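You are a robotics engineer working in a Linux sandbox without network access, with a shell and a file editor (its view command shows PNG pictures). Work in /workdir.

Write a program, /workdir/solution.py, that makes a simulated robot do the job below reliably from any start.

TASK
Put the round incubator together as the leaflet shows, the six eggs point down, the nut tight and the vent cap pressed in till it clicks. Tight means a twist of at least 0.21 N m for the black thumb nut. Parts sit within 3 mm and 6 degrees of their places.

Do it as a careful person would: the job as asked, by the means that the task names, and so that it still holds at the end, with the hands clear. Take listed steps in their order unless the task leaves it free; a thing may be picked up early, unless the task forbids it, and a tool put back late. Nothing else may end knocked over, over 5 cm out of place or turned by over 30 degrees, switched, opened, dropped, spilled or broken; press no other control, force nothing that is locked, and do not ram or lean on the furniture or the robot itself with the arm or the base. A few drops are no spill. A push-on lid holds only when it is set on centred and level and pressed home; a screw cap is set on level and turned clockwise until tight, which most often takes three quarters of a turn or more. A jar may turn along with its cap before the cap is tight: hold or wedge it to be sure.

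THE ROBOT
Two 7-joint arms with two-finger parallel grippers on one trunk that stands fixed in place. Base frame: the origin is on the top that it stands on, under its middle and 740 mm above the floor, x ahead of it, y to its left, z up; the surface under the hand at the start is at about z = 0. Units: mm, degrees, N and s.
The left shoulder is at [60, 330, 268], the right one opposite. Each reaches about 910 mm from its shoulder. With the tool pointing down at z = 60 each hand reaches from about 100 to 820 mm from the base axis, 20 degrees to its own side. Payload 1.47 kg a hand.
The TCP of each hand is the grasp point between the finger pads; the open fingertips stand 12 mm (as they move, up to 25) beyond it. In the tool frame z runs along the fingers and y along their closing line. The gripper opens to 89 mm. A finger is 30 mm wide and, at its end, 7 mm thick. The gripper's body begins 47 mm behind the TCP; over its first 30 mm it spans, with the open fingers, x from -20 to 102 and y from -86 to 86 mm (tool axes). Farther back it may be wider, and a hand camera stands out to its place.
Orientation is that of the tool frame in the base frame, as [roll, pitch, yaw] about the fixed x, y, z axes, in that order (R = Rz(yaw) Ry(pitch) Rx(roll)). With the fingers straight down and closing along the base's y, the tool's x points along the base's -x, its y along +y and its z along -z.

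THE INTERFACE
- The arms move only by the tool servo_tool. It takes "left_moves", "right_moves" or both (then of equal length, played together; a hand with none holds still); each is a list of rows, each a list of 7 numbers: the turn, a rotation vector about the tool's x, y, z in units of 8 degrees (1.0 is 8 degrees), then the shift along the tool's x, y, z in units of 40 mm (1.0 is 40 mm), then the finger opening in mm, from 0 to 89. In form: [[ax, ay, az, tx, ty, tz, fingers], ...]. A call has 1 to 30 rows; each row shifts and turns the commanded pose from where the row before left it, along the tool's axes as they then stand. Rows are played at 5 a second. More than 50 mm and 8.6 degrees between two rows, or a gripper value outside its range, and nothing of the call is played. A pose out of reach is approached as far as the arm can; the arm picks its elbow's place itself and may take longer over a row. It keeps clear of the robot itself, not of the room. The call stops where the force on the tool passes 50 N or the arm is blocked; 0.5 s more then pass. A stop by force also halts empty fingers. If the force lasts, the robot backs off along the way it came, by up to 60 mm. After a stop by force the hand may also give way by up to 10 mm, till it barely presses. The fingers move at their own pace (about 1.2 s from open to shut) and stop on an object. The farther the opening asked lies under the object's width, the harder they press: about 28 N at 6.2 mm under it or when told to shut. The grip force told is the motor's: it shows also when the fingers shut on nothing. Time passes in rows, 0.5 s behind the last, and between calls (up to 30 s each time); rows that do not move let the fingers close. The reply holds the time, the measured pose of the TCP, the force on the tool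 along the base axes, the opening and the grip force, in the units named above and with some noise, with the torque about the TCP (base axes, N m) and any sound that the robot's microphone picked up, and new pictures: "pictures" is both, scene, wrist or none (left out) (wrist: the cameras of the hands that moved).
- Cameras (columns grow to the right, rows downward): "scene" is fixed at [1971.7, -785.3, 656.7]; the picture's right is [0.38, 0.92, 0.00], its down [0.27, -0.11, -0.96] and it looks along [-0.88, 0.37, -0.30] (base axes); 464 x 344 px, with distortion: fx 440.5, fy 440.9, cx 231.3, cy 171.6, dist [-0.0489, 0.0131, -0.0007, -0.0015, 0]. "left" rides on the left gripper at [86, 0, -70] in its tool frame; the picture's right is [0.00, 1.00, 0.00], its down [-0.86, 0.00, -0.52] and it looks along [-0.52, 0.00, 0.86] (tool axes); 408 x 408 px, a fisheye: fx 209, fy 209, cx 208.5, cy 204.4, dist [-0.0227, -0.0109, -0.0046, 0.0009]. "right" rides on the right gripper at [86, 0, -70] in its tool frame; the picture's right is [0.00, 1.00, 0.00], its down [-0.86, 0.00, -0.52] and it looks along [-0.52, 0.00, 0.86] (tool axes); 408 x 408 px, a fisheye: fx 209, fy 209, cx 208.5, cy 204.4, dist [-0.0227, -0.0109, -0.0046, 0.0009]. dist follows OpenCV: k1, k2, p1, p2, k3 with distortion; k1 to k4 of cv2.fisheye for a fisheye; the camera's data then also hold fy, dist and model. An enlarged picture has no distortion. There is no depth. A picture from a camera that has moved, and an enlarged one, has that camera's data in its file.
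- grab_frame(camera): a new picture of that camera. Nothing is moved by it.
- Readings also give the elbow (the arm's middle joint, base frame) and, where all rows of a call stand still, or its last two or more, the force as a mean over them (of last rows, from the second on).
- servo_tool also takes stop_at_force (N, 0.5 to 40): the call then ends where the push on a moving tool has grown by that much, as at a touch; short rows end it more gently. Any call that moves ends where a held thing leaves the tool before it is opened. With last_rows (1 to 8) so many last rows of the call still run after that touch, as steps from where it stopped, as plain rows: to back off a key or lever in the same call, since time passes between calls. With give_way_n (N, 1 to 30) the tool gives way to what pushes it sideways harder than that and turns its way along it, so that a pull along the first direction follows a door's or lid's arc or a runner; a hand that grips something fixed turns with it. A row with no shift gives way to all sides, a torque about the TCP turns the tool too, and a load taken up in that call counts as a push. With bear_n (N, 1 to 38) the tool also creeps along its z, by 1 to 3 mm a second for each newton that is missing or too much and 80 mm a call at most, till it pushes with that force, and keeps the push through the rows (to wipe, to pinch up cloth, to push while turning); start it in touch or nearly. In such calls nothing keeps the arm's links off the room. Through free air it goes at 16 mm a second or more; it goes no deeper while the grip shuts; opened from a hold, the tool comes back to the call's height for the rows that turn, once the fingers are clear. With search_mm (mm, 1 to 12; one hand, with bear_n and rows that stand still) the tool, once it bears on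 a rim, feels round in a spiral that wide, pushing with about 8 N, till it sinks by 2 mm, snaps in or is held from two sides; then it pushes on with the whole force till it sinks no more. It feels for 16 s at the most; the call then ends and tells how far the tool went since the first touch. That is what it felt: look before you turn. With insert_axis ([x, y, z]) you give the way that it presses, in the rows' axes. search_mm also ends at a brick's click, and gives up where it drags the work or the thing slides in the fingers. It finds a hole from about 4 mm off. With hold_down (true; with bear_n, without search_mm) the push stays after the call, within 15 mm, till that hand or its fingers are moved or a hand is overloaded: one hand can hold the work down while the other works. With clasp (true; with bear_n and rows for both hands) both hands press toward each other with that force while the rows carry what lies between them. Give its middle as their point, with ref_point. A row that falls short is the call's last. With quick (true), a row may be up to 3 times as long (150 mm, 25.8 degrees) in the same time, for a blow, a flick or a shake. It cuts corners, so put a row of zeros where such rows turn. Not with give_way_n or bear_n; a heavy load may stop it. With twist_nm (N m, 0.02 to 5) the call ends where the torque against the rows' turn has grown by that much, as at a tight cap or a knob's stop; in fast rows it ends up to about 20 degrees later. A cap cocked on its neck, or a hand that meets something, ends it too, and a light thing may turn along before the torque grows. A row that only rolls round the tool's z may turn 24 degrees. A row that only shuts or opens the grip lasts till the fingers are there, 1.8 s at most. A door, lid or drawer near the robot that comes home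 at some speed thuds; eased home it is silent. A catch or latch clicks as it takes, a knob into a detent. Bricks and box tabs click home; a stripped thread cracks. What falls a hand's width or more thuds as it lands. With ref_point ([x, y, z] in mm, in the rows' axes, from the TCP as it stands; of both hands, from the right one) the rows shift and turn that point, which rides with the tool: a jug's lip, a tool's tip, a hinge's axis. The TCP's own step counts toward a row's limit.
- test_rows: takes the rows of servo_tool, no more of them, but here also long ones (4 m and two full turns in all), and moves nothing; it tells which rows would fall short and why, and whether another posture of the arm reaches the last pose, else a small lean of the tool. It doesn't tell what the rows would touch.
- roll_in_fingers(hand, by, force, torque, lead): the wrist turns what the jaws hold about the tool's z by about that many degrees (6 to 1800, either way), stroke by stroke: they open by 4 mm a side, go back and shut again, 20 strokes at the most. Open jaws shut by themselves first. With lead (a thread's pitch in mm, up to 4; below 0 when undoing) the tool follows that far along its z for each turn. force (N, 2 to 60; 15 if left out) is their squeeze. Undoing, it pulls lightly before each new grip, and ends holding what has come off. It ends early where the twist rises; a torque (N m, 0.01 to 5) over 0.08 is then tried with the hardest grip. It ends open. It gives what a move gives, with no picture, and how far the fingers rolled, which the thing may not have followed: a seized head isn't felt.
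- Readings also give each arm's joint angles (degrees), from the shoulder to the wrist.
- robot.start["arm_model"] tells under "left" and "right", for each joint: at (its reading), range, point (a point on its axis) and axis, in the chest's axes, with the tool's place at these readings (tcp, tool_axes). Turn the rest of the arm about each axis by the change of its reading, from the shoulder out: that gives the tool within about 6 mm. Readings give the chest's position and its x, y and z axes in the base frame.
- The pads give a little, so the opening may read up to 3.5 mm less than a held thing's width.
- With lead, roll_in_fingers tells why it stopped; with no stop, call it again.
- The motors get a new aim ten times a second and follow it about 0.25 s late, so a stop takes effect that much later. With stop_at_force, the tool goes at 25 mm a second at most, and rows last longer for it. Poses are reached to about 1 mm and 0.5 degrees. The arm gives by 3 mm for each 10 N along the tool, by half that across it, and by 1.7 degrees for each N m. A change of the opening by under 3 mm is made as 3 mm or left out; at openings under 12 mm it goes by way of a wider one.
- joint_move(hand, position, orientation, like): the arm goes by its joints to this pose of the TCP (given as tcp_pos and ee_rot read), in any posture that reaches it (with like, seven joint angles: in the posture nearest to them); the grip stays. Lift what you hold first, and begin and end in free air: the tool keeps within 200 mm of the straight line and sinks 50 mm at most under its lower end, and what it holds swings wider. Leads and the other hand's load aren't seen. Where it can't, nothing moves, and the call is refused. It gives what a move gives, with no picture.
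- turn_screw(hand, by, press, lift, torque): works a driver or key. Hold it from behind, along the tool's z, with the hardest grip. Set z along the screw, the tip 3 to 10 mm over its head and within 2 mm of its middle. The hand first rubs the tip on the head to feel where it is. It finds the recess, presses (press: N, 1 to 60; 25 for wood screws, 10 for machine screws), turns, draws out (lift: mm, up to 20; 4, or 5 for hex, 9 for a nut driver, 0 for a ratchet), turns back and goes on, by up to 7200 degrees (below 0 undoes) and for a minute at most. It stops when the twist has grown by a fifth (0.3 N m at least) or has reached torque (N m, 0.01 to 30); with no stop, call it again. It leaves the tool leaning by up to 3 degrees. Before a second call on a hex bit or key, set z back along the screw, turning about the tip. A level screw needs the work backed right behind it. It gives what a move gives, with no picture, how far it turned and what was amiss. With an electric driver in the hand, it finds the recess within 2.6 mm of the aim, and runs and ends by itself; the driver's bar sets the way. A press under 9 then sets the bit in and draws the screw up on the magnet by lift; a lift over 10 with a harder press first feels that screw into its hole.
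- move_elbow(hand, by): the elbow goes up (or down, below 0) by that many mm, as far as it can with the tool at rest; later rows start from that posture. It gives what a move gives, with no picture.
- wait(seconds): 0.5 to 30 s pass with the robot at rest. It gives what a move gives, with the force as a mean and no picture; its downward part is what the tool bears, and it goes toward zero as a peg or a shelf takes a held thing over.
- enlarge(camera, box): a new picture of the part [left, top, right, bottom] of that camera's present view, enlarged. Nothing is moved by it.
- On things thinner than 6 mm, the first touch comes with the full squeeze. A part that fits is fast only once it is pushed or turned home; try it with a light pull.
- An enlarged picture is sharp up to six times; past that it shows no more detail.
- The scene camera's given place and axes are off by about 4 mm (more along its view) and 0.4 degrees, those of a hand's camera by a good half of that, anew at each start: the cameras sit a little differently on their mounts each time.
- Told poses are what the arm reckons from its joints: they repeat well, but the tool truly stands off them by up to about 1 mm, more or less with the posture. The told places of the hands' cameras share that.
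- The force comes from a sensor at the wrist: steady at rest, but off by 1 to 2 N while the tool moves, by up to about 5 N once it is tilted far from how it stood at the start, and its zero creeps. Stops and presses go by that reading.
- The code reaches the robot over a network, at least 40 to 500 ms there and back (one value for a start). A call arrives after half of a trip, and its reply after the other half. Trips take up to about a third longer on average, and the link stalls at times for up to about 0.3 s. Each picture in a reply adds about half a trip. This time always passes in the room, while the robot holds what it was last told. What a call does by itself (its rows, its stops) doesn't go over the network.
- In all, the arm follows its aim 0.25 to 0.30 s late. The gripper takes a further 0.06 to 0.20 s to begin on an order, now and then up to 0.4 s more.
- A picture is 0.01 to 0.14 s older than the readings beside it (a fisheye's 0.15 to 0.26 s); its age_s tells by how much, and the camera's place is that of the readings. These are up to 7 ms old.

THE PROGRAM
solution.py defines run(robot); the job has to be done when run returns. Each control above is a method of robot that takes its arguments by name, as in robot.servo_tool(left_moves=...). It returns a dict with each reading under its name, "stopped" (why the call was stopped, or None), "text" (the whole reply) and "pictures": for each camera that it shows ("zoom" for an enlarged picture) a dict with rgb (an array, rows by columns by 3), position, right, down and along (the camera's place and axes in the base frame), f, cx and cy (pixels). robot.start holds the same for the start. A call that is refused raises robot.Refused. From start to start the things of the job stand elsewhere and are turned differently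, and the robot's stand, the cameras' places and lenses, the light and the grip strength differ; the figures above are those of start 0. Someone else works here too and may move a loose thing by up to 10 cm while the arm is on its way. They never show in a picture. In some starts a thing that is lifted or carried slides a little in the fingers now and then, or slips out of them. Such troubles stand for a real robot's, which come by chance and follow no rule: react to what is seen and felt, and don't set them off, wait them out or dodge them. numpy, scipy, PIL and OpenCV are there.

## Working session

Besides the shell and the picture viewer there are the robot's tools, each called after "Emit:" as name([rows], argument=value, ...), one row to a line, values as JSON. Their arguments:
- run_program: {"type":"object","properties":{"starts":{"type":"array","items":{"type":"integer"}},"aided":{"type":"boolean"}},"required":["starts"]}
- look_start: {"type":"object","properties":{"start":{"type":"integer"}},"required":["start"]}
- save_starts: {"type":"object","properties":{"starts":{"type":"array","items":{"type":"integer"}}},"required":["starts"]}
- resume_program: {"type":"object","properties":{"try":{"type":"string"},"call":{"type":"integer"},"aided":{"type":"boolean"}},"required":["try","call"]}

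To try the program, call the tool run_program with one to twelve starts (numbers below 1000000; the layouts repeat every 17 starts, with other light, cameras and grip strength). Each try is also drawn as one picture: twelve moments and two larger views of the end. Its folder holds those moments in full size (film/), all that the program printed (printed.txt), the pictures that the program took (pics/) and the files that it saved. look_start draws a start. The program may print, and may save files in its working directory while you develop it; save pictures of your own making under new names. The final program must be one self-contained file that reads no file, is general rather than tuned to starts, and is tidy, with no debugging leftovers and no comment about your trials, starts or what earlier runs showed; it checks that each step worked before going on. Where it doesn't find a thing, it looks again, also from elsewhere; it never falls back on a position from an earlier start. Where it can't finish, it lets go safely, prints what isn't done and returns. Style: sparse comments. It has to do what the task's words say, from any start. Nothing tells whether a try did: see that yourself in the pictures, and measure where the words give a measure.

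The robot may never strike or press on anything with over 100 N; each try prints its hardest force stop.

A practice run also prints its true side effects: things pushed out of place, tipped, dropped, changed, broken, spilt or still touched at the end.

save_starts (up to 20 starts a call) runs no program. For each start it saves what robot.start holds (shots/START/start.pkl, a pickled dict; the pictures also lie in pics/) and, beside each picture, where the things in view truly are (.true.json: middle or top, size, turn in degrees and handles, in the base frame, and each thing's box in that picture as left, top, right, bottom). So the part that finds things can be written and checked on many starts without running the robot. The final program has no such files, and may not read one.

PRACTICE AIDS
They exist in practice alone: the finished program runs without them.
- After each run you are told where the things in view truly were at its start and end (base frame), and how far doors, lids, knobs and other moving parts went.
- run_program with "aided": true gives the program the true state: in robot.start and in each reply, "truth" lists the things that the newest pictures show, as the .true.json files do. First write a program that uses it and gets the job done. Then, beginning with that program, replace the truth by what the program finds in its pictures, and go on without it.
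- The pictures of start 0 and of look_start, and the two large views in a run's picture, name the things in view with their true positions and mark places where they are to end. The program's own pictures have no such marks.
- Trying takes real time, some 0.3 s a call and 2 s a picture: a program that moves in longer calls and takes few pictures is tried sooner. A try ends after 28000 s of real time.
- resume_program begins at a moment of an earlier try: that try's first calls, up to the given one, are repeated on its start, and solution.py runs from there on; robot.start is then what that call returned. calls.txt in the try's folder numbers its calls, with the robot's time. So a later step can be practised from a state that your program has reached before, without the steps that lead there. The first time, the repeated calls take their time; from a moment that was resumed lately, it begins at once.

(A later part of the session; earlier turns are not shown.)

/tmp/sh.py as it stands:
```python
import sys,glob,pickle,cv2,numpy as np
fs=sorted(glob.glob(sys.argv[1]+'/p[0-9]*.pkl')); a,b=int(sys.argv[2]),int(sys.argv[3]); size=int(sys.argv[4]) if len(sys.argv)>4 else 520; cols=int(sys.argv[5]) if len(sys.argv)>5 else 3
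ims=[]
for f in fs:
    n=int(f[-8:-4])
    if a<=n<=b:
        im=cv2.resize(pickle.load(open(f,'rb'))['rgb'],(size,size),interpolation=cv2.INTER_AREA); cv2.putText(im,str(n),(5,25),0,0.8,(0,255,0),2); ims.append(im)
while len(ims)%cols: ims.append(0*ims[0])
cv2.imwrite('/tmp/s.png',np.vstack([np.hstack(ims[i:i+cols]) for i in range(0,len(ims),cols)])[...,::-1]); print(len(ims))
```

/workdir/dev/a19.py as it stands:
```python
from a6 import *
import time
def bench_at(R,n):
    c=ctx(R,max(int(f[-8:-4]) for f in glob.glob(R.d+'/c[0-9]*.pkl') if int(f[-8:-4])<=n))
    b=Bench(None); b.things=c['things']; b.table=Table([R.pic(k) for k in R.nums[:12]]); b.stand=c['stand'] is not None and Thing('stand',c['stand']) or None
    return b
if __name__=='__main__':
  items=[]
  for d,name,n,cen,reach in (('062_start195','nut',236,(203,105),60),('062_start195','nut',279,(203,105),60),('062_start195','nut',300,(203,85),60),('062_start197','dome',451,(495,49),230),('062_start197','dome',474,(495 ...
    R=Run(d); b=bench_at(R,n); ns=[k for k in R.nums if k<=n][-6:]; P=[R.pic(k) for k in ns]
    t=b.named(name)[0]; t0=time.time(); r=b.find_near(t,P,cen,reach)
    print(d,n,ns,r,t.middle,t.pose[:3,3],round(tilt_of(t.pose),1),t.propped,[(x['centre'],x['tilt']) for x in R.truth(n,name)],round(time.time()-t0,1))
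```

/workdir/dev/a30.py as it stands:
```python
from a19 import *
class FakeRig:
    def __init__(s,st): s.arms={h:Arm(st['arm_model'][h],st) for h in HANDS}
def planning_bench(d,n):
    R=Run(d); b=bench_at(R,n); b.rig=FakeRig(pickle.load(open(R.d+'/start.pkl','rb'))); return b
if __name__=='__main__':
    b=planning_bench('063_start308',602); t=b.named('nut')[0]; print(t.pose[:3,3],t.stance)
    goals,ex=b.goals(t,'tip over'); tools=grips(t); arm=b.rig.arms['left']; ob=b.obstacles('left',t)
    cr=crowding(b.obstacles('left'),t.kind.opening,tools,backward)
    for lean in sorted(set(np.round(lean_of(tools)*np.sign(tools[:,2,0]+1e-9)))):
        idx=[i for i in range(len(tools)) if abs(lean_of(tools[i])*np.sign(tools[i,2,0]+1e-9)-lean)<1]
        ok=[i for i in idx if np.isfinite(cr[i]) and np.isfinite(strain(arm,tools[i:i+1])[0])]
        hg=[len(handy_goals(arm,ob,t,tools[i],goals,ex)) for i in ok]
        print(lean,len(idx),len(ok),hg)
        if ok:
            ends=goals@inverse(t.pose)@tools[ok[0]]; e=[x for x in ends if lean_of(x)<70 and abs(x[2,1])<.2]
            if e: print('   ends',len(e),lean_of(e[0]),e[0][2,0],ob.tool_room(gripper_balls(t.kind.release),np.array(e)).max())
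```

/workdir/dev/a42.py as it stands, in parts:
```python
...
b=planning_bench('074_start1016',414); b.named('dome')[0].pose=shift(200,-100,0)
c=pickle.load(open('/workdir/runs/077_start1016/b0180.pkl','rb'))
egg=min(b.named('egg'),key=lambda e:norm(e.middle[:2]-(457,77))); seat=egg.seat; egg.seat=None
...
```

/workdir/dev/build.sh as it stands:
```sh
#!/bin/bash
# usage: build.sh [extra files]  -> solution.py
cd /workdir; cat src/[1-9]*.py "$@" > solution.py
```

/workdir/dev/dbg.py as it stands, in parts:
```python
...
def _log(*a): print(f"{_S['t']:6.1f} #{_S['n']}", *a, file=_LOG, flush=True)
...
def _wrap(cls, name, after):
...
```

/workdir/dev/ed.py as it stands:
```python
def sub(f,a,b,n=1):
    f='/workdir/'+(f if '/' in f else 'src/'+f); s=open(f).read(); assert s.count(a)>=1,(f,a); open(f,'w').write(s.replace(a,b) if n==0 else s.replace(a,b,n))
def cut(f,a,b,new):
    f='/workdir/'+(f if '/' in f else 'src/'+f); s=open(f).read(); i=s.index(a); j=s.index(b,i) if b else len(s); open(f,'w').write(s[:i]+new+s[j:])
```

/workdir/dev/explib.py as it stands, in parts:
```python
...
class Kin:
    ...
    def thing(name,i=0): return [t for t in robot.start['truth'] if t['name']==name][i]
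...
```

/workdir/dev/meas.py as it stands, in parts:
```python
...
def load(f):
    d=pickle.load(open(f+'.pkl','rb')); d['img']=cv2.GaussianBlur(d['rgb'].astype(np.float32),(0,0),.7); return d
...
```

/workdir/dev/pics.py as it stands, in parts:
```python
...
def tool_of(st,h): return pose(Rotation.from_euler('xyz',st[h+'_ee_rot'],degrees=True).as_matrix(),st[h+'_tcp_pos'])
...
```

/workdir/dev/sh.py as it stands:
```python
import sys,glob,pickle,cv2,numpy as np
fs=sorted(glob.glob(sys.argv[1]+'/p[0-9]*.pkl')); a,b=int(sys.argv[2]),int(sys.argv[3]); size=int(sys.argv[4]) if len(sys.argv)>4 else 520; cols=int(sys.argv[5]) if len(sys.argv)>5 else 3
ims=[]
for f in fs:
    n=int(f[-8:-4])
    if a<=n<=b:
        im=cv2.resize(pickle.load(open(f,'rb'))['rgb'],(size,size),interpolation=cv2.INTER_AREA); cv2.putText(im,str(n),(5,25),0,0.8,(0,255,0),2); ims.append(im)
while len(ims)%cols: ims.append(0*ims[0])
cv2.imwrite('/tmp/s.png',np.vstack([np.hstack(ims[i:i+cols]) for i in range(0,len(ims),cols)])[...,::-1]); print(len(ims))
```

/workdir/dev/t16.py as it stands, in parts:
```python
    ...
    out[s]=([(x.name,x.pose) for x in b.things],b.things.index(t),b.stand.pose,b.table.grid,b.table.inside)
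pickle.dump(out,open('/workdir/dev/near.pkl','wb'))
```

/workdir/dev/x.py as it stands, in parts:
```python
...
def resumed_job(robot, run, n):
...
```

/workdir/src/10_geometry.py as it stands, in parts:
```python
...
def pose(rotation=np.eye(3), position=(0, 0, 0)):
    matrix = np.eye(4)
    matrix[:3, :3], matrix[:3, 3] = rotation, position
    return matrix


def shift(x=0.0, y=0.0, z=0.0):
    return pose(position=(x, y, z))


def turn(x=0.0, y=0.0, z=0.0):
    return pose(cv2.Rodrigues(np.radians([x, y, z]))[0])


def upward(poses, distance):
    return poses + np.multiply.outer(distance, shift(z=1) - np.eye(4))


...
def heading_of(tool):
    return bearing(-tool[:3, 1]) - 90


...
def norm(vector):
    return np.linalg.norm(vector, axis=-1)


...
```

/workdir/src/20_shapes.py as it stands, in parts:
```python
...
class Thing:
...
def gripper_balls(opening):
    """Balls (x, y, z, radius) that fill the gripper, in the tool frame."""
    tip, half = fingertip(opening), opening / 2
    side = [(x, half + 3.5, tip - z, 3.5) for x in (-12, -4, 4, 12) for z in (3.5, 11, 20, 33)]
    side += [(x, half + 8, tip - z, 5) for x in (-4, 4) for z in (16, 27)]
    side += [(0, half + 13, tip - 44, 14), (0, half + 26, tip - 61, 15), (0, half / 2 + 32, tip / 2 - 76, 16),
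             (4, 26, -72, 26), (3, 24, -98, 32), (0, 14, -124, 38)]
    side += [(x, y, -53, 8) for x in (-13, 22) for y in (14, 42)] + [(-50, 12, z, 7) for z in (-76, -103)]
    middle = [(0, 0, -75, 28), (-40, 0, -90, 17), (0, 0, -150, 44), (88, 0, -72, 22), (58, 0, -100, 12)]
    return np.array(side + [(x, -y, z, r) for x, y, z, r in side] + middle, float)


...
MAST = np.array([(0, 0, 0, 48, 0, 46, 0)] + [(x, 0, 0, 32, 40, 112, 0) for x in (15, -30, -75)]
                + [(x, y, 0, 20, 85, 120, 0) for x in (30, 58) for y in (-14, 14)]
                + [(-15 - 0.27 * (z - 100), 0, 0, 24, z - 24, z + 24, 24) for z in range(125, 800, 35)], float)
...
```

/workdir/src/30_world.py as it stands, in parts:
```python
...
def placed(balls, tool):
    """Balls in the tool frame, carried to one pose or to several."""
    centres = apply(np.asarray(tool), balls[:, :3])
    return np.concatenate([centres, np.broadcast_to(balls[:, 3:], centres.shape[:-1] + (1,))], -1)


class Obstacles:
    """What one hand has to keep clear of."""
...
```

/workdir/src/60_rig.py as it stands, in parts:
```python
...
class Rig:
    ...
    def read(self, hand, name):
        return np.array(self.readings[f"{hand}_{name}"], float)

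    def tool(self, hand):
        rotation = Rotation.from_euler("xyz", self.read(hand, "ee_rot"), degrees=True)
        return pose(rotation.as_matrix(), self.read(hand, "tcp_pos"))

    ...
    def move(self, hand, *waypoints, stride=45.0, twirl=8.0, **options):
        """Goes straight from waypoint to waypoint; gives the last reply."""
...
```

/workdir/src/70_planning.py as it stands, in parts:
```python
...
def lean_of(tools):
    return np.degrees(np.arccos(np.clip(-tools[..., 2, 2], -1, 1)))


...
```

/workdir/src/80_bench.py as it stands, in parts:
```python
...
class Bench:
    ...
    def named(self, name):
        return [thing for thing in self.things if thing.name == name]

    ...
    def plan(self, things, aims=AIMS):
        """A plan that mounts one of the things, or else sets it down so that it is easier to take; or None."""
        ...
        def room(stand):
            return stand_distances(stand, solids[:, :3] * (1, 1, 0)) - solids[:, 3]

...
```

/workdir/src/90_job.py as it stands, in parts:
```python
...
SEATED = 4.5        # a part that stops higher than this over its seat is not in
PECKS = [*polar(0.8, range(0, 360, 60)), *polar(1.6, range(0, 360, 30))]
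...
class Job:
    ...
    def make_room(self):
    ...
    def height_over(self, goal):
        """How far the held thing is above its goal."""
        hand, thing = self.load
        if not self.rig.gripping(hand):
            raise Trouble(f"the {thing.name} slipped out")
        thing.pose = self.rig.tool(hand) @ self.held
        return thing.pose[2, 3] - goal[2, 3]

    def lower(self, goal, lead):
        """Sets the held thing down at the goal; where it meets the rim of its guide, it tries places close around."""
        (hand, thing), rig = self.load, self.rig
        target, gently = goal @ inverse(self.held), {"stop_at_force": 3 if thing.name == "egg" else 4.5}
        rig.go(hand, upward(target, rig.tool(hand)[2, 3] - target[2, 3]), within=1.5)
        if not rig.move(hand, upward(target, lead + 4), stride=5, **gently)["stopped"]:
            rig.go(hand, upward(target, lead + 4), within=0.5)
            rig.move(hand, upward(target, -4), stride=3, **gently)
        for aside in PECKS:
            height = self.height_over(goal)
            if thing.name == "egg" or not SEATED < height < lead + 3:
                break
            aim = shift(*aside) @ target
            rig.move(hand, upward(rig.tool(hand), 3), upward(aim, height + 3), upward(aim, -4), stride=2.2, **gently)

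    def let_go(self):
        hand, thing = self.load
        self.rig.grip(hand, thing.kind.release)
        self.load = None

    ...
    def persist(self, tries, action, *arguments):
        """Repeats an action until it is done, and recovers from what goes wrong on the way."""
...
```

```bash
cd /workdir; python - <<'E'
import sys; sys.path.insert(0,'/workdir/dev')
from ed import *
cut('90_job.py','        for aside in PECKS:','    def let_go(self):','''        rim = self.height_over(goal)
        for aside in PECKS if thing.name != "egg" and rim < lead + 5 else ():
            if (height := self.height_over(goal)) < SEATED:
                break
            rim, aim = min(rim, height, lead), shift(*aside) @ target
            over = upward(rig.tool(hand), rim + 3 - height)
            rig.move(hand, over, upward(aim, rim + 3), upward(aim, -4), stride=2.2, **gently)

''')
E
cat > dev/cfg.py <<'E'

RUN='074_start1019'; N0=149
E
cat > dev/e28.py <<'E'

def _run(robot):
    job=resumed_job(robot,RUN,N0); b=job.bench; rig=job.rig
    p=[t for t in b.named('pot') if t.seat is None][0]; p.pose=shift(199.9,239.6,0); job.parked={'right'}
    _wrap(Job,'height_over',lambda s,r,g:_log('     h',round(r,1),(s.load[1].pose-g)[:2,3],s.rig.read(s.load[0],'wrist_force')))
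    print(job.persist(3,job.mount,'pot'))
    job.make_room()
E
dev/build.sh dev/dbg.py dev/x.py dev/cfg.py dev/e28.py; python -c "import solution"
```

```text
(no output)
```

Emit:
resume_program(try="074_start1019", call=149, aided=true)

```text
start 1019: the program ran to its end; ended at 410 s after 88 calls; force stops 0; side effects: none; picture: runs/079_start1019/film.png
truly, at the start (base frame, mm): round incubator base middle [330.0, -193.0, 46.0], turned -45.0 degrees; water pot middle [156.0, -253.0, 13.0], turned -33.0 degrees; water pot middle [376.0, -25.0, 13.0], turned -66.0 degrees; water pot middle [120.0, 198.0, 13.0], turned -36.0 degrees; egg carousel middle [233.0, 57.0, 17.0], turned -66.0 degrees; hatching egg middle [480.0, -59.0, 27.0], turned 146.0 degrees; hatching egg middle [618.0, -511.0, 27.0], turned -119.0 degrees; hatching egg middle [247.0, -384.0, 27.0], turned 120.0 degrees; hatching egg middle [403.0, -604.0, 27.0], turned -24.0 degrees; hatching egg middle [491.0, -149.0, 27.0], turned 43.0 degrees; hatching egg middle [341.0, -445.0, 27.0], turned 24.0 degrees; clear dome middle [587.0, -247.0, 48.0], turned -45.0 degrees; black thumb nut middle [114.0, -108.0, 9.0], turned 79.0 degrees; vent cap middle [35.0, -176.0, 13.0], turned -62.0 degrees; leaflet middle [589.0, 47.0, 133.0], turned -44.0 degrees; hatching egg holder middle [463.0, -392.0, 13.0], turned -45.0 degrees
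truly, at the end (base frame, mm): round incubator base middle [332.0, -189.0, 46.0], turned -45.0 degrees; water pot middle [388.0, -197.0, 27.0], turned -33.0 degrees; water pot middle [324.0, -134.0, 27.0], turned -20.0 degrees; water pot middle [302.0, -220.0, 27.0], turned 89.0 degrees; egg carousel middle [233.0, 57.0, 17.0], turned -66.0 degrees; hatching egg middle [480.0, -59.0, 27.0], turned 146.0 degrees; hatching egg middle [618.0, -511.0, 27.0], turned -119.0 degrees; hatching egg middle [247.0, -384.0, 27.0], turned 120.0 degrees; hatching egg middle [403.0, -604.0, 27.0], turned -24.0 degrees; hatching egg middle [491.0, -149.0, 27.0], turned 43.0 degrees; hatching egg middle [341.0, -445.0, 27.0], turned 24.0 degrees; clear dome middle [587.0, -247.0, 48.0], turned -45.0 degrees; black thumb nut middle [114.0, -108.0, 9.0], turned 79.0 degrees; vent cap middle [35.0, -176.0, 13.0], turned -62.0 degrees; hatching egg holder middle [463.0, -392.0, 13.0], turned -45.0 degrees
True
```

```bash
cd /workdir; cut -c1-170 runs/079_start1019/log.txt
```

```text
   0.0 #0 PLAN pot left [199.9 239.6   0. ] tilt 0.0 yaw 0.0 lean 24 heading -30 -> [ 298.4 -225.8   13.5] tilt 0.0 yaw 75.2 final
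 262.5 #3   examine 1 pot 0.98 [200.7 239.1   0. ] tilt 0.0 yaw 0.0 moved [ 0.8 -0.5  0. ]
 267.4 #6   measure pot [0.9 0.9] [200.6 239.2   0. ] tilt 0.0 yaw 0.0 moved [-0.1  0.1  0. ]
 270.1 #7   take True 41.2 16.3
 280.6 #11   hold [1.] [ 0.4  0.5 -0.2  0.  -0.4  0. ] width 41.2
 280.6 #12   measure base [0.4 0.8] [ 337.6 -186.2   -0. ] tilt 0.0 yaw -135.0 moved [ 2.5  2.7 -0. ]
 290.6 #18     servo_tool {'stop_at_force': 4.5} stopped: stopped in row 3 (left hand): touch heard: None
 290.6 #18      h 11.3 [-0.1 -1.2] [0.3 0.8 0. ]
 290.6 #18      h 11.3 [-0.1 -1.2] [0.3 0.8 0. ]
 292.4 #19     servo_tool {'stop_at_force': 4.5} stopped: stopped in row 5 (left hand): touch heard: None
 292.4 #19      h 11.4 [-0.6 -0.4] [-0.5 -0.2  0.4]
 294.1 #20     servo_tool {'stop_at_force': 4.5} stopped: stopped in row 5 (left hand): touch heard: None
 294.1 #20      h 11.4 [-0.1  0.5] [-1.4 -0.7  1. ]
 295.6 #21     servo_tool {'stop_at_force': 4.5} stopped: stopped in row 4 (left hand): touch heard: None
 295.6 #21      h 12.1 [1.  1.2] [0.1 0.8 1.3]
 297.0 #22     servo_tool {'stop_at_force': 4.5} stopped: stopped in row 3 (left hand): touch heard: None
 297.0 #22      h 11.9 [0.8 1.7] [1.5 2.4 0.9]
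 299.2 #23     servo_tool {'stop_at_force': 4.5} stopped: stopped in row 7 (left hand): touch heard: None
 299.2 #23      h 7.3 [-2.3 -1.7] [0.5 1.6 0.7]
 301.5 #24     servo_tool {'stop_at_force': 4.5} stopped: stopped in row 7 (left hand): touch heard: None
 301.5 #24      h 9.5 [-0.1 -0.8] [ 0.1 -0.2 -0.9]
 303.3 #25     servo_tool {'stop_at_force': 4.5} stopped: stopped in row 5 (left hand): touch heard: None
 303.3 #25      h 10.4 [ 0.7 -1.7] [-1.3 -0.3 -0.1]
 304.9 #26     servo_tool {'stop_at_force': 4.5} stopped: stopped in row 4 (left hand): touch heard: None
 304.9 #26      h 10.9 [ 1.8 -0.4] [0.6 1.1 0.1]
 306.7 #27     servo_tool {'stop_at_force': 4.5} stopped: stopped in row 5 (left hand): touch heard: None
 306.7 #27      h 8.4 [-0.5  0.8] [-1.   1.   0.6]
 308.6 #28     servo_tool {'stop_at_force': 4.5} stopped: stopped in row 5 (left hand): touch heard: None
 308.6 #28      h 11.3 [0.4 1. ] [-0.5  0.9  0.7]
 310.2 #29     servo_tool {'stop_at_force': 4.5} stopped: stopped in row 4 (left hand): touch heard: None
 310.2 #29      h 10.7 [-0.3  1.9] [-0.7  1.1  0.7]
 312.4 #30     servo_tool {'stop_at_force': 4.5} stopped: stopped in row 6 (left hand): touch heard: None
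 312.4 #30      h 7.1 [-1.5  0.4] [0.3 1.1 1.4]
 314.6 #31     servo_tool {'stop_at_force': 4.5} stopped: stopped in row 7 (left hand): touch heard: None
 314.6 #31      h 7.0 [-1.6  0.6] [0.6 1.  0.4]
 316.9 #32     servo_tool {'stop_at_force': 4.5} stopped: stopped in row 7 (left hand): touch heard: None
 316.9 #32      h 7.4 [-0.7 -0.4] [1.7 2.9 0.8]
 319.2 #33     servo_tool {'stop_at_force': 4.5} stopped: stopped in row 7 (left hand): touch heard: None
 319.2 #33      h 8.2 [-1.4 -3. ] [0.6 1.4 0.2]
 321.3 #34     servo_tool {'stop_at_force': 4.5} stopped: stopped in row 6 (left hand): touch heard: None
 321.3 #34      h 6.9 [-0.1 -0.4] [ 0.7  1.  -0.2]
 323.6 #35     servo_tool {'stop_at_force': 4.5} stopped: stopped in row 7 (left hand): touch heard: None
 323.6 #35      h 7.6 [ 0.7 -2.1] [0.6 1.4 0.1]
 325.5 #36     servo_tool {'stop_at_force': 4.5} stopped: stopped in row 6 (left hand): touch heard: None
 325.5 #36   lower [ 1.1 -0.4  9.4] [ 0.8  1.  -0.3]
 325.5 #36      h 9.4 [ 1.1 -0.4] [ 0.8  1.  -0.3]
 327.0 #38   hold [0.5 0.5 0.4 0.5] [ 0.4 -0.2 -0.2  0.   0.8  0. ] width 41.2
 327.0 #39   measure base [0.5 0.7] [ 338.5 -184.3    0. ] tilt 0.0 yaw -135.1 moved [0.9 1.9 0. ]
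 334.6 #43     servo_tool {'stop_at_force': 4.5} stopped: stopped in row 8 (left hand): touch heard: None
 334.6 #43      h 12.1 [-0.8 -0.7] [0.5 0.5 0.6]
 334.6 #43      h 12.1 [-0.8 -0.7] [0.5 0.5 0.6]
 336.1 #44     servo_tool {'stop_at_force': 4.5} stopped: stopped in row 4 (left hand): touch heard: None
 336.1 #44      h 11.7 [-0.5 -0.2] [-1.4  0.1  0.9]
 337.8 #45     servo_tool {'stop_at_force': 4.5} stopped: stopped in row 5 (left hand): touch heard: None
 337.8 #45      h 11.7 [-0.5 -0.2] [-1.7 -0.2  1. ]
 339.6 #46     servo_tool {'stop_at_force': 4.5} stopped: stopped in row 5 (left hand): touch heard: None
 339.6 #46      h 11.7 [-0.5 -0.2] [0.2 0.3 0.5]
 341.4 #47     servo_tool {'stop_at_force': 4.5} stopped: stopped in row 5 (left hand): touch heard: None
 341.4 #47      h 11.6 [-0.7 -0.7] [-1.   1.8  2.1]
 343.0 #48     servo_tool {'stop_at_force': 4.5} stopped: stopped in row 4 (left hand): touch heard: None
 343.0 #48      h 11.6 [-1. -1.] [0.4 0.  0. ]
 344.6 #49     servo_tool {'stop_at_force': 4.5} stopped: stopped in row 4 (left hand): touch heard: None
 344.6 #49      h 11.2 [-1.  -0.6] [-2.   1.   1.1]
 346.2 #50     servo_tool {'stop_at_force': 4.5} stopped: stopped in row 4 (left hand): touch heard: None
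 346.2 #50      h 11.3 [-0.9 -1. ] [-0.2  0.3 -0.1]
 348.2 #51     servo_tool {'stop_at_force': 4.5} stopped: stopped in row 6 (left hand): touch heard: None
 348.2 #51      h 11.3 [-0.9 -0.9] [-1.6  0.   0.8]
 349.7 #52     servo_tool {'stop_at_force': 4.5} stopped: stopped in row 4 (left hand): touch heard: None
 349.7 #52      h 11.7 [-0.3 -0.1] [0.7 1.4 0.3]
 351.6 #53     servo_tool {'stop_at_force': 4.5} stopped: stopped in row 5 (left hand): touch heard: None
 351.6 #53      h 10.8 [-1.2 -0. ] [-0.6  1.1  0.8]
 353.1 #54     servo_tool {'stop_at_force': 4.5} stopped: stopped in row 4 (left hand): touch heard: None
 353.1 #54      h 10.8 [-1.3  0.6] [-0.1 -2.1 -0.3]
 354.9 #55     servo_tool {'stop_at_force': 4.5} stopped: stopped in row 5 (left hand): touch heard: None
 354.9 #55      h 11.1 [-1.4  0.7] [-0.1 -2.3  0.1]
 356.6 #56     servo_tool {'stop_at_force': 4.5} stopped: stopped in row 4 (left hand): touch heard: None
 356.6 #56      h 11.4 [-1.4  1.2] [-0.5 -1.3  0.1]
 358.1 #57     servo_tool {'stop_at_force': 4.5} stopped: stopped in row 4 (left hand): touch heard: None
 358.1 #57      h 11.5 [-1.1  0.3] [ 0.2 -0.4  0.3]
 360.1 #58     servo_tool {'stop_at_force': 4.5} stopped: stopped in row 6 (left hand): touch heard: None
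 360.1 #58      h 9.0 [ 0.1 -2.6] [-0.3  0.5 -0.1]
 361.9 #59     servo_tool {'stop_at_force': 4.5} stopped: stopped in row 5 (left hand): touch heard: None
 361.9 #59      h 9.8 [-0.2 -1.3] [ 0.  -0.3 -0.8]
 363.9 #60     servo_tool {'stop_at_force': 4.5} stopped: stopped in row 6 (left hand): touch heard: None
 363.9 #60      h 9.9 [ 1.  -1.6] [ 0.3 -0.8 -0.8]
 365.6 #61     servo_tool {'stop_at_force': 4.5} stopped: stopped in row 5 (left hand): touch heard: None
 365.6 #61   lower [ 0.4 -1.  11.4] [-0.3  0.5  0.3]
 365.6 #61      h 11.4 [ 0.4 -1. ] [-0.3  0.5  0.3]
 367.1 #63   hold [0.5 0.7 0.4 0.5] [-0.9  0.2  2.3  0.  -2.   0. ] width 41.2
 367.1 #64   measure base [0.7 0.7] [ 339.2 -183.5   -0. ] tilt 0.0 yaw -134.9 moved [ 0.7  0.9 -0. ]
 377.1 #70     servo_tool {'stop_at_force': 4.5} stopped: stopped in row 3 (left hand): touch heard: None
 377.1 #70      h 8.9 [-0.4  0.3] [0.1 1.3 0.3]
 377.1 #70      h 8.9 [-0.4  0.3] [0.1 1.3 0.3]
 378.9 #71     servo_tool {'stop_at_force': 4.5} stopped: stopped in row 5 (left hand): touch heard: None
 378.9 #71      h 9.2 [ 1.5 -0.2] [0.5 1.4 0. ]
 380.7 #72     servo_tool {'stop_at_force': 4.5} stopped: stopped in row 5 (left hand): touch heard: None
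 380.7 #72      h 9.1 [0.3 0.7] [0.3 1.4 0.5]
 382.5 #73     servo_tool {'stop_at_force': 4.5} stopped: stopped in row 5 (left hand): touch heard: None
 382.5 #73      h 9.1 [-0.8  1.3] [0.5 1.  0.2]
 384.8 #74     servo_tool {'stop_at_force': 4.5} stopped: stopped in row 7 (left hand): touch heard: None
 384.8 #74      h 4.8 [-1.4 -1.5] [-0.4 -1.2 -1.2]
 386.7 #75     servo_tool {'stop_at_force': 4.5} stopped: stopped in row 5 (left hand): touch heard: None
 386.7 #75      h 9.0 [1. 1.] [ 0.5  1.1 -0.5]
 388.1 #76     servo_tool {'stop_at_force': 4.5} stopped: stopped in row 3 (left hand): touch heard: None
 388.1 #76      h 8.8 [-0.9 -0.6] [ 0.6  1.2 -0.2]
 390.0 #77     servo_tool {'stop_at_force': 4.5} stopped: stopped in row 6 (left hand): touch heard: None
 390.0 #77      h 7.8 [ 0.3 -1.8] [-1.  -0.4  0. ]
 391.8 #78     servo_tool {'stop_at_force': 4.5} stopped: stopped in row 5 (left hand): touch heard: None
 391.8 #78      h 8.2 [ 0.9 -0.5] [-0.4  0.4  0.6]
 393.5 #79     servo_tool {'stop_at_force': 4.5} stopped: stopped in row 4 (left hand): touch heard: None
 393.5 #79      h 8.5 [0. 0.] [ 0.3 -1.8 -0.5]
 395.1 #80     servo_tool {'stop_at_force': 4.5} stopped: stopped in row 4 (left hand): touch heard: None
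 395.1 #80      h 8.6 [-0.1  1. ] [-0.7 -0.9  0.6]
 396.9 #81     servo_tool {'stop_at_force': 4.5} stopped: stopped in row 5 (left hand): touch heard: None
 396.9 #81      h 8.9 [-0.3  1.5] [ 0.6 -1.9  0.5]
 398.7 #82     servo_tool {'stop_at_force': 4.5} stopped: stopped in row 5 (left hand): touch heard: None
 398.7 #82      h 9.0 [-0.4  1.8] [-0.4 -0.4  1. ]
 400.9 #83     servo_tool {'stop_at_force': 4.5} stopped: stopped in row 7 (left hand): touch heard: None
 400.9 #83      h 4.2 [-1.9 -0.3] [ 1.1 -0.1  0.2]
 400.9 #83   lower [-1.9 -0.3  4.2] [ 1.1 -0.1  0.2]
 400.9 #83      h 4.2 [-1.9 -0.3] [ 1.1 -0.1  0.2]
 403.9 #86   measure pot [0.6 1. ] [ 304.3 -219.2   13.5] tilt 0.1 yaw 75.1 moved [3.7 1.4 0. ]
 410.1 #88 END real 194
```

```bash
cd /workdir/dev; cat > a44.py <<'E'
from a30 import *
R0=Run('074_start1019')
class R1(Run):
    def __init__(s,d): s.d='/workdir/runs/'+d; s.eyes=R0.eyes; s.arms=R0.arms
def rep(R,n,h,base):
    st=R.raw(n)['state']; tool=tool_of(st,h); print(n,tool[:3,3],'heading',heading_of(tool),'z axis',tool[:3,2],[(t['name'][:9],t['centre'],t['tilt'],t['yaw']) for t in st['truth'] if 'pot' in t['name'] or 'base' in t['name']])
    return tool
R=R1('079_start1019'); b=bench_at(R0,160)
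tool=rep(R,12,'left',b.base); rep(R,39,'left',b.base); rep(R,64,'left',b.base)
base=Thing('base',shift(337.6,-186.2)@turn(z=-135)); ob=Obstacles([base],None,MAST,MAST)
c=ctx(R,12); pot=[t for t in c['things'] if t.name=='pot' and t.seat is None][0]; print(pot.pose[:3,3])
for h in (12,8,4,0):
    t=shift(300.8-pot.pose[0,3],-223-pot.pose[1,3],13.5+h-pot.pose[2,3])@tool; B=gripper_balls(42); room=ob.room(placed(B,t)); o=np.argsort(room)[:4]
    print(h,[(B[i].round().tolist(),round(float(room[i]),1)) for i in o])
E
python a44.py; python sh.py ../runs/079_start1019 10 64 560 3
```

```text
12 [ 301.2 -223.2   92.3] heading 44.959326301225104 z axis [-0.29 -0.29 -0.91] [('round inc', [330.0, -193.0, 46.0], 0, -45.0), ('water pot', [386.0, -201.0, 27.0], 0, -33.0), ('water pot', [322.0, -138.0, 27.0], 0, -20.0), ('water pot', [297.0, -227.0, 70.0], 0, 84.0)]
39 [ 301.2 -223.3   92.9] heading 44.91833363153481 z axis [-0.29 -0.29 -0.91] [('round inc', [331.0, -191.0, 46.0], 0, -45.0), ('water pot', [387.0, -199.0, 27.0], 0, -33.0), ('water pot', [323.0, -136.0, 27.0], 0, -20.0), ('water pot', [297.0, -227.0, 70.0], 3, 84.0)]
64 [ 302.6 -222.3   92.9] heading 44.87749992906873 z axis [-0.29 -0.29 -0.91] [('round inc', [332.0, -190.0, 46.0], 0, -45.0), ('water pot', [387.0, -198.0, 27.0], 0, -33.0), ('water pot', [323.0, -135.0, 27.0], 0, -20.0), ('water pot', [298.0, -227.0, 70.0], 3, 84.0)]
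[ 298.72 -226.31   57.29]
12 [([22.0, 14.0, -53.0, 8.0], 6.5), ([22.0, -14.0, -53.0, 8.0], 7.0), ([0.0, 0.0, -75.0, 28.0], 11.8), ([12.0, 24.0, 20.0, 4.0], 12.2)]
8 [([22.0, 14.0, -53.0, 8.0], 4.7), ([22.0, -14.0, -53.0, 8.0], 5.3), ([0.0, 0.0, -75.0, 28.0], 8.1), ([12.0, 24.0, 20.0, 4.0], 8.2)]
4 [([22.0, 14.0, -53.0, 8.0], 4.1), ([12.0, 24.0, 20.0, 4.0], 4.2), ([12.0, -24.0, 20.0, 4.0], 4.2), ([0.0, 0.0, -75.0, 28.0], 4.5)]
0 [([12.0, 24.0, 20.0, 4.0], 0.2), ([12.0, -24.0, 20.0, 4.0], 0.2), ([0.0, 0.0, -75.0, 28.0], 1.0), ([4.0, 24.0, 20.0, 4.0], 3.4)]
6
```

View /tmp/s.png

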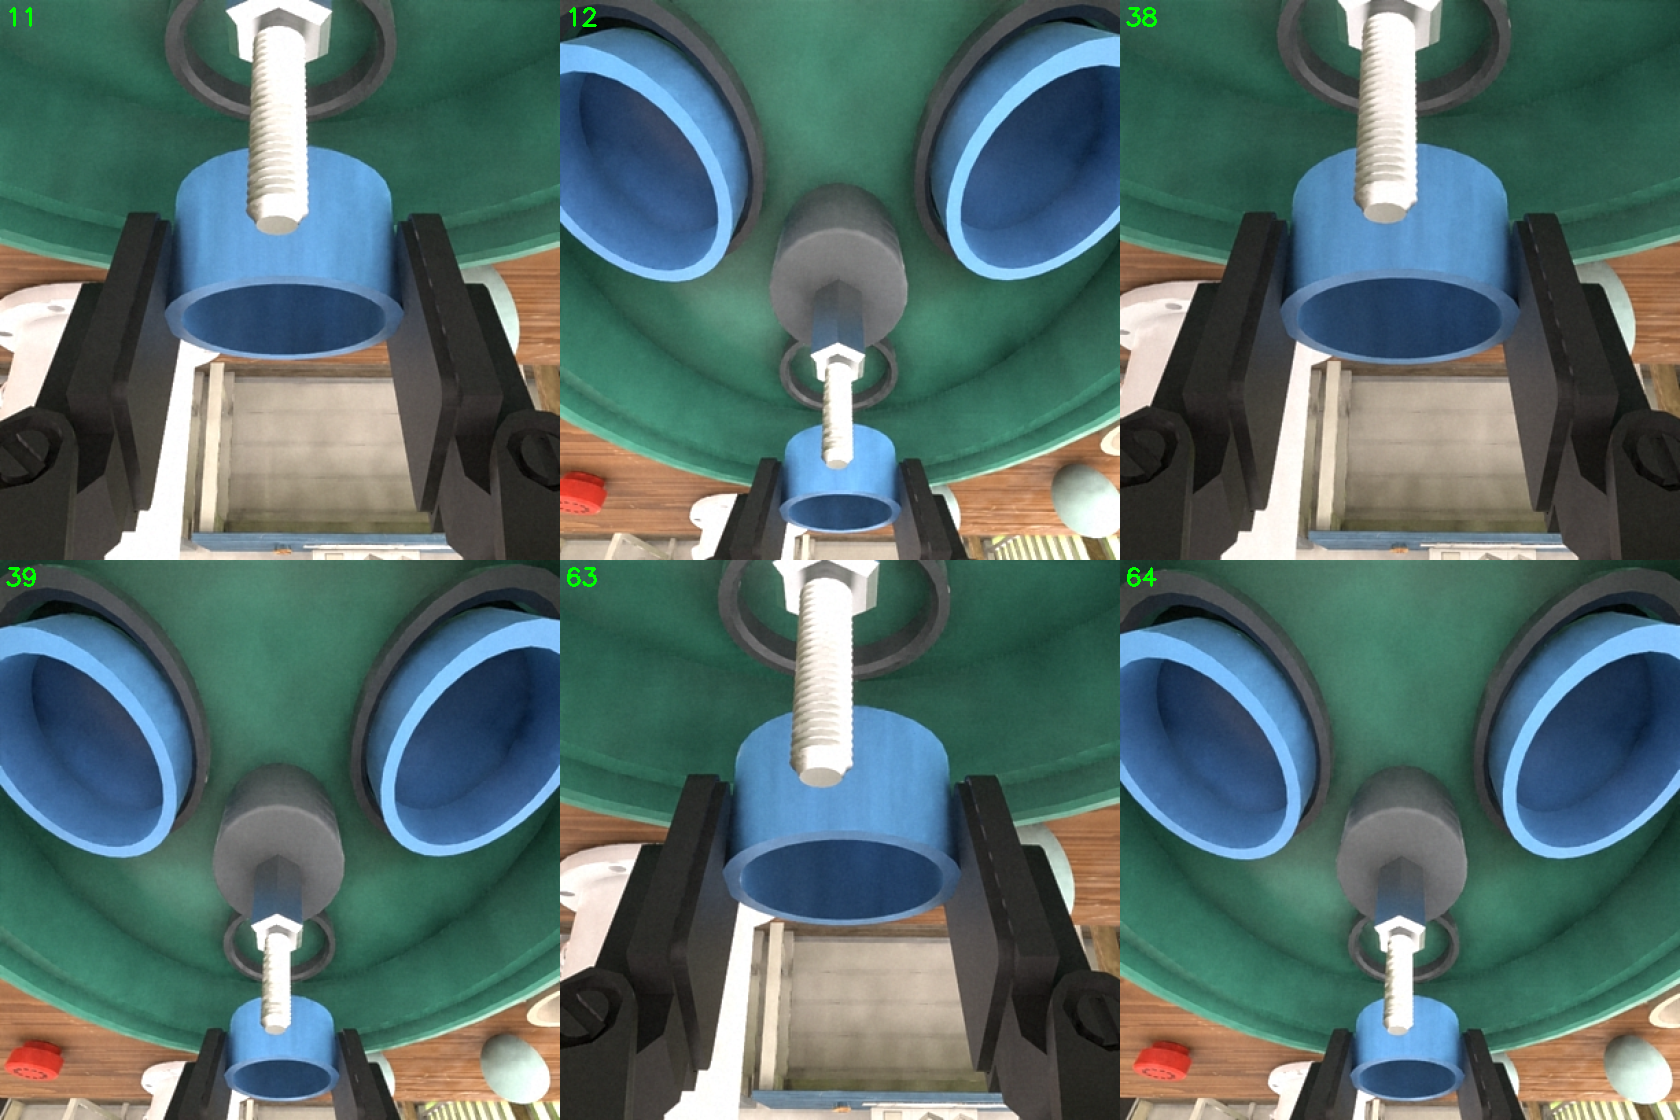

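```bash
cd /workdir; python - <<'E'
import sys; sys.path.insert(0,'/workdir/dev')
from ed import *
old=open('/workdir/src_bak11/90_job.py').read(); i=old.index('        for aside in PECKS:'); j=old.index('    def let_go(self):')
cut('90_job.py','        rim = self.height_over(goal)','    def let_go(self):',old[i:j])
sub('30_world.py','''    middle = [(0, 0, -75, 28), (-40, 0, -90, 17), (0, 0, -150, 44), (88, 0, -72, 22), (58, 0, -100, 12)]
''','''    middle = [(-11, 0, -56, 11), (22, 0, -57, 13), (0, 0, -75, 28), (-40, 0, -90, 17), (0, 0, -150, 44),
              (88, 0, -72, 22), (58, 0, -100, 12)]
''')
sub('30_world.py','for y in (14, 42)]','for y in (14, 28, 42)]')
E
grep -n "\[-5:\]" src/*.py; cd dev; cat > a45.py <<'E'
from a30 import *
# replan every logged first-choice pot/carousel/nut move and compare with what was planned then
for d in sys.argv[1:]:
    d=d.rstrip('/').split('/')[-1]; R=Run(d); out=[]
    for m in re.finditer(r'#(\d+) PLAN (\w+) (\w+) \[([^\]]*)\].*lean (\d+) heading (-?\d+).*(final|relay)',R.log):
        n,name,hand,pos,lean,head,fin=m.groups(); n=int(n)
        if name not in('pot','carousel','nut','cap'): continue
        cs=[int(f[-8:-4]) for f in sorted(glob.glob(R.d+'/c[0-9]*.pkl'))]; nx=min([c for c in cs if c>n],default=None)
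        if nx is None: continue
        b=planning_bench(d,nx); t=min(b.named(name),key=lambda t:norm(t.pose[:3,3]-np.array(pos.split(),float)))
        p=b.plan([t]); new=p and (p.hand,str(round(float(lean_of(t.pose@p.grasp)))),'final' if p.final else 'relay')
        if new!=(hand,lean,fin): out.append((n,name,(hand,lean,fin),new))
    print(d,out,flush=True)
E
ls -d ../runs/07[34]_* ../runs/062_start203 ../runs/065_* | xargs -P 4 -n 5 python a45.py; nproc
```

```text
src/80_bench.py:41:        body = np.vstack([other.link_balls(other.posture(parked)), placed(gripper_balls(89), parked)[-5:]])
074_start1017 []
065_start226 []
074_start1018 []
065_start227 []
073_start1009 []
073_start1012 []
074_start1019 []
062_start203 []
073_start1010 []
073_start1013 []
074_start1021 []
065_start222 []
073_start1014 []
073_start1011 []
074_start1015 []
065_start223 []
074_start1016 []
065_start224 []
065_start225 []
2Traceback (most recent call last):
  File "<stdin>", line 5, in <module>
  File "/workdir/dev/ed.py", line 2, in sub
    f='/workdir/'+(f if '/' in f else 'src/'+f); s=open(f).read(); assert s.count(a)>=1,(f,a); open(f,'w').write(s.replace(a,b) if n==0 else s.replace(a,b,n))
                                                                          ^^^^^^^^^^^^^
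AssertionError: ('/workdir/src/30_world.py', '    middle = [(0, 0, -75, 28), (-40, 0, -90, 17), (0, 0, -150, 44), (88, 0, -72, 22), (58, 0, -100, 12)]\n')
```

```bash
cd /workdir; grep -n "def gripper_balls" -A32 src/20_shapes.py; grep -n "gripper_balls\|GRIPPER_BALLS" src/*.py; cat dev/build.sh; cat dev/a45.py
```

```text
137:def gripper_balls(opening):
138-    """Balls (x, y, z, radius) that fill the gripper, in the tool frame."""
139-    tip, half = fingertip(opening), opening / 2
140-    side = [(x, half + 3.5, tip - z, 3.5) for x in (-12, -4, 4, 12) for z in (3.5, 11, 20, 33)]
141-    side += [(x, half + 8, tip - z, 5) for x in (-4, 4) for z in (16, 27)]
142-    side += [(0, half + 13, tip - 44, 14), (0, half + 26, tip - 61, 15), (0, half / 2 + 32, tip / 2 - 76, 16),
143-             (4, 26, -72, 26), (3, 24, -98, 32), (0, 14, -124, 38)]
144-    side += [(x, y, -53, 8) for x in (-13, 22) for y in (14, 42)] + [(-50, 12, z, 7) for z in (-76, -103)]
145-    middle = [(0, 0, -75, 28), (-40, 0, -90, 17), (0, 0, -150, 44), (88, 0, -72, 22), (58, 0, -100, 12)]
146-    return np.array(side + [(x, -y, z, r) for x, y, z, r in side] + middle, float)
147-
148-
149-def carried_balls(thing, grasp, sag):
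150-    """Balls that fill a thing that hangs by sag under its place, in the frame of the tool that holds it at grasp."""
151-    balls = []
152-    for x, y, _, outer, bottom, top, rounding in thing.kind.solids:
153-        radius = max(rounding, min(outer, top - bottom, 12) / 2)
154-        ring = polar(outer - radius, np.arange(0, 360, max(12, 500 / outer) if outer > radius else 360))
155-        balls += [(*(p + (x, y, bottom + radius)), radius) for p in ring]
156-    balls = np.array(balls)
157-    return np.c_[apply(inverse(thing.pose @ grasp) @ upward(thing.pose, -sag), balls[:, :3]), balls[:, 3]]
158-
159-
160-MAST = np.array([(0, 0, 0, 48, 0, 46, 0)] + [(x, 0, 0, 32, 40, 112, 0) for x in (15, -30, -75)]
161-                + [(x, y, 0, 20, 85, 120, 0) for x in (30, 58) for y in (-14, 14)]
162-                + [(-15 - 0.27 * (z - 100), 0, 0, 24, z - 24, z + 24, 24) for z in range(125, 800, 35)], float)
163-
164-
165-class Arm:
166-    """Kinematics of one arm."""
167-
168-    def __init__(self, model, start):
169-        chest = pose(np.array(start["chest axes"]).T, start["chest position"])
src/20_shapes.py:137:def gripper_balls(opening):
src/40_pictures.py:82:        self.hide_balls(placed(gripper_balls(opening), tool)[gripper_balls(opening)[:, 3] > 6])
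src/70_planning.py:64:    balls = gripper_balls(opening)
src/70_planning.py:93:    aside, balls = np.cross(inward, (0, 0, 1)), gripper_balls(opening)
src/70_planning.py:188:    balls = np.vstack([gripper_balls(egg.kind.width), carried_balls(egg, inverse(held), 0)])
src/70_planning.py:232:        path = way_across(arm, obstacles, joints, tool, goal @ grasp, gripper_balls(thing.kind.width),
src/70_planning.py:268:    radius, balls, choices = thing.kind.radius, gripper_balls(0), []
src/70_planning.py:310:            room = obstacles.tool_room(np.vstack([gripper_balls(0), carried_balls(dome, grasp, 0)]), steps)
src/70_planning.py:335:        free = obstacles.tool_room(gripper_balls(STAND_OPENING), tool) > 2
src/80_bench.py:41:        body = np.vstack([other.link_balls(other.posture(parked)), placed(gripper_balls(89), parked)[-5:]])
src/90_job.py:33:                               key=lambda end: obstacles.tool_room(gripper_balls(rig.opening[hand]), end)))
src/90_job.py:62:        straight = near and planned and obstacles.tool_room(gripper_balls(opening), path).min() > 8
src/90_job.py:102:                handy = obstacles.tool_room(gripper_balls(89), hover) > 15 and strain(arm, hover[None])[0] < 25
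src/90_job.py:216:        balls = np.vstack([gripper_balls(thing.kind.width), carried_balls(thing, inverse(self.held), 0)])
#!/bin/bash
# usage: build.sh [extra files]  -> solution.py
cd /workdir; cat src/[1-9]*.py "$@" > solution.py
from a30 import *
# replan every logged first-choice pot/carousel/nut move and compare with what was planned then
for d in sys.argv[1:]:
    d=d.rstrip('/').split('/')[-1]; R=Run(d); out=[]
    for m in re.finditer(r'#(\d+) PLAN (\w+) (\w+) \[([^\]]*)\].*lean (\d+) heading (-?\d+).*(final|relay)',R.log):
        n,name,hand,pos,lean,head,fin=m.groups(); n=int(n)
        if name not in('pot','carousel','nut','cap'): continue
        cs=[int(f[-8:-4]) for f in sorted(glob.glob(R.d+'/c[0-9]*.pkl'))]; nx=min([c for c in cs if c>n],default=None)
        if nx is None: continue
        b=planning_bench(d,nx); t=min(b.named(name),key=lambda t:norm(t.pose[:3,3]-np.array(pos.split(),float)))
        p=b.plan([t]); new=p and (p.hand,str(round(float(lean_of(t.pose@p.grasp)))),'final' if p.final else 'relay')
        if new!=(hand,lean,fin): out.append((n,name,(hand,lean,fin),new))
    print(d,out,flush=True)
```

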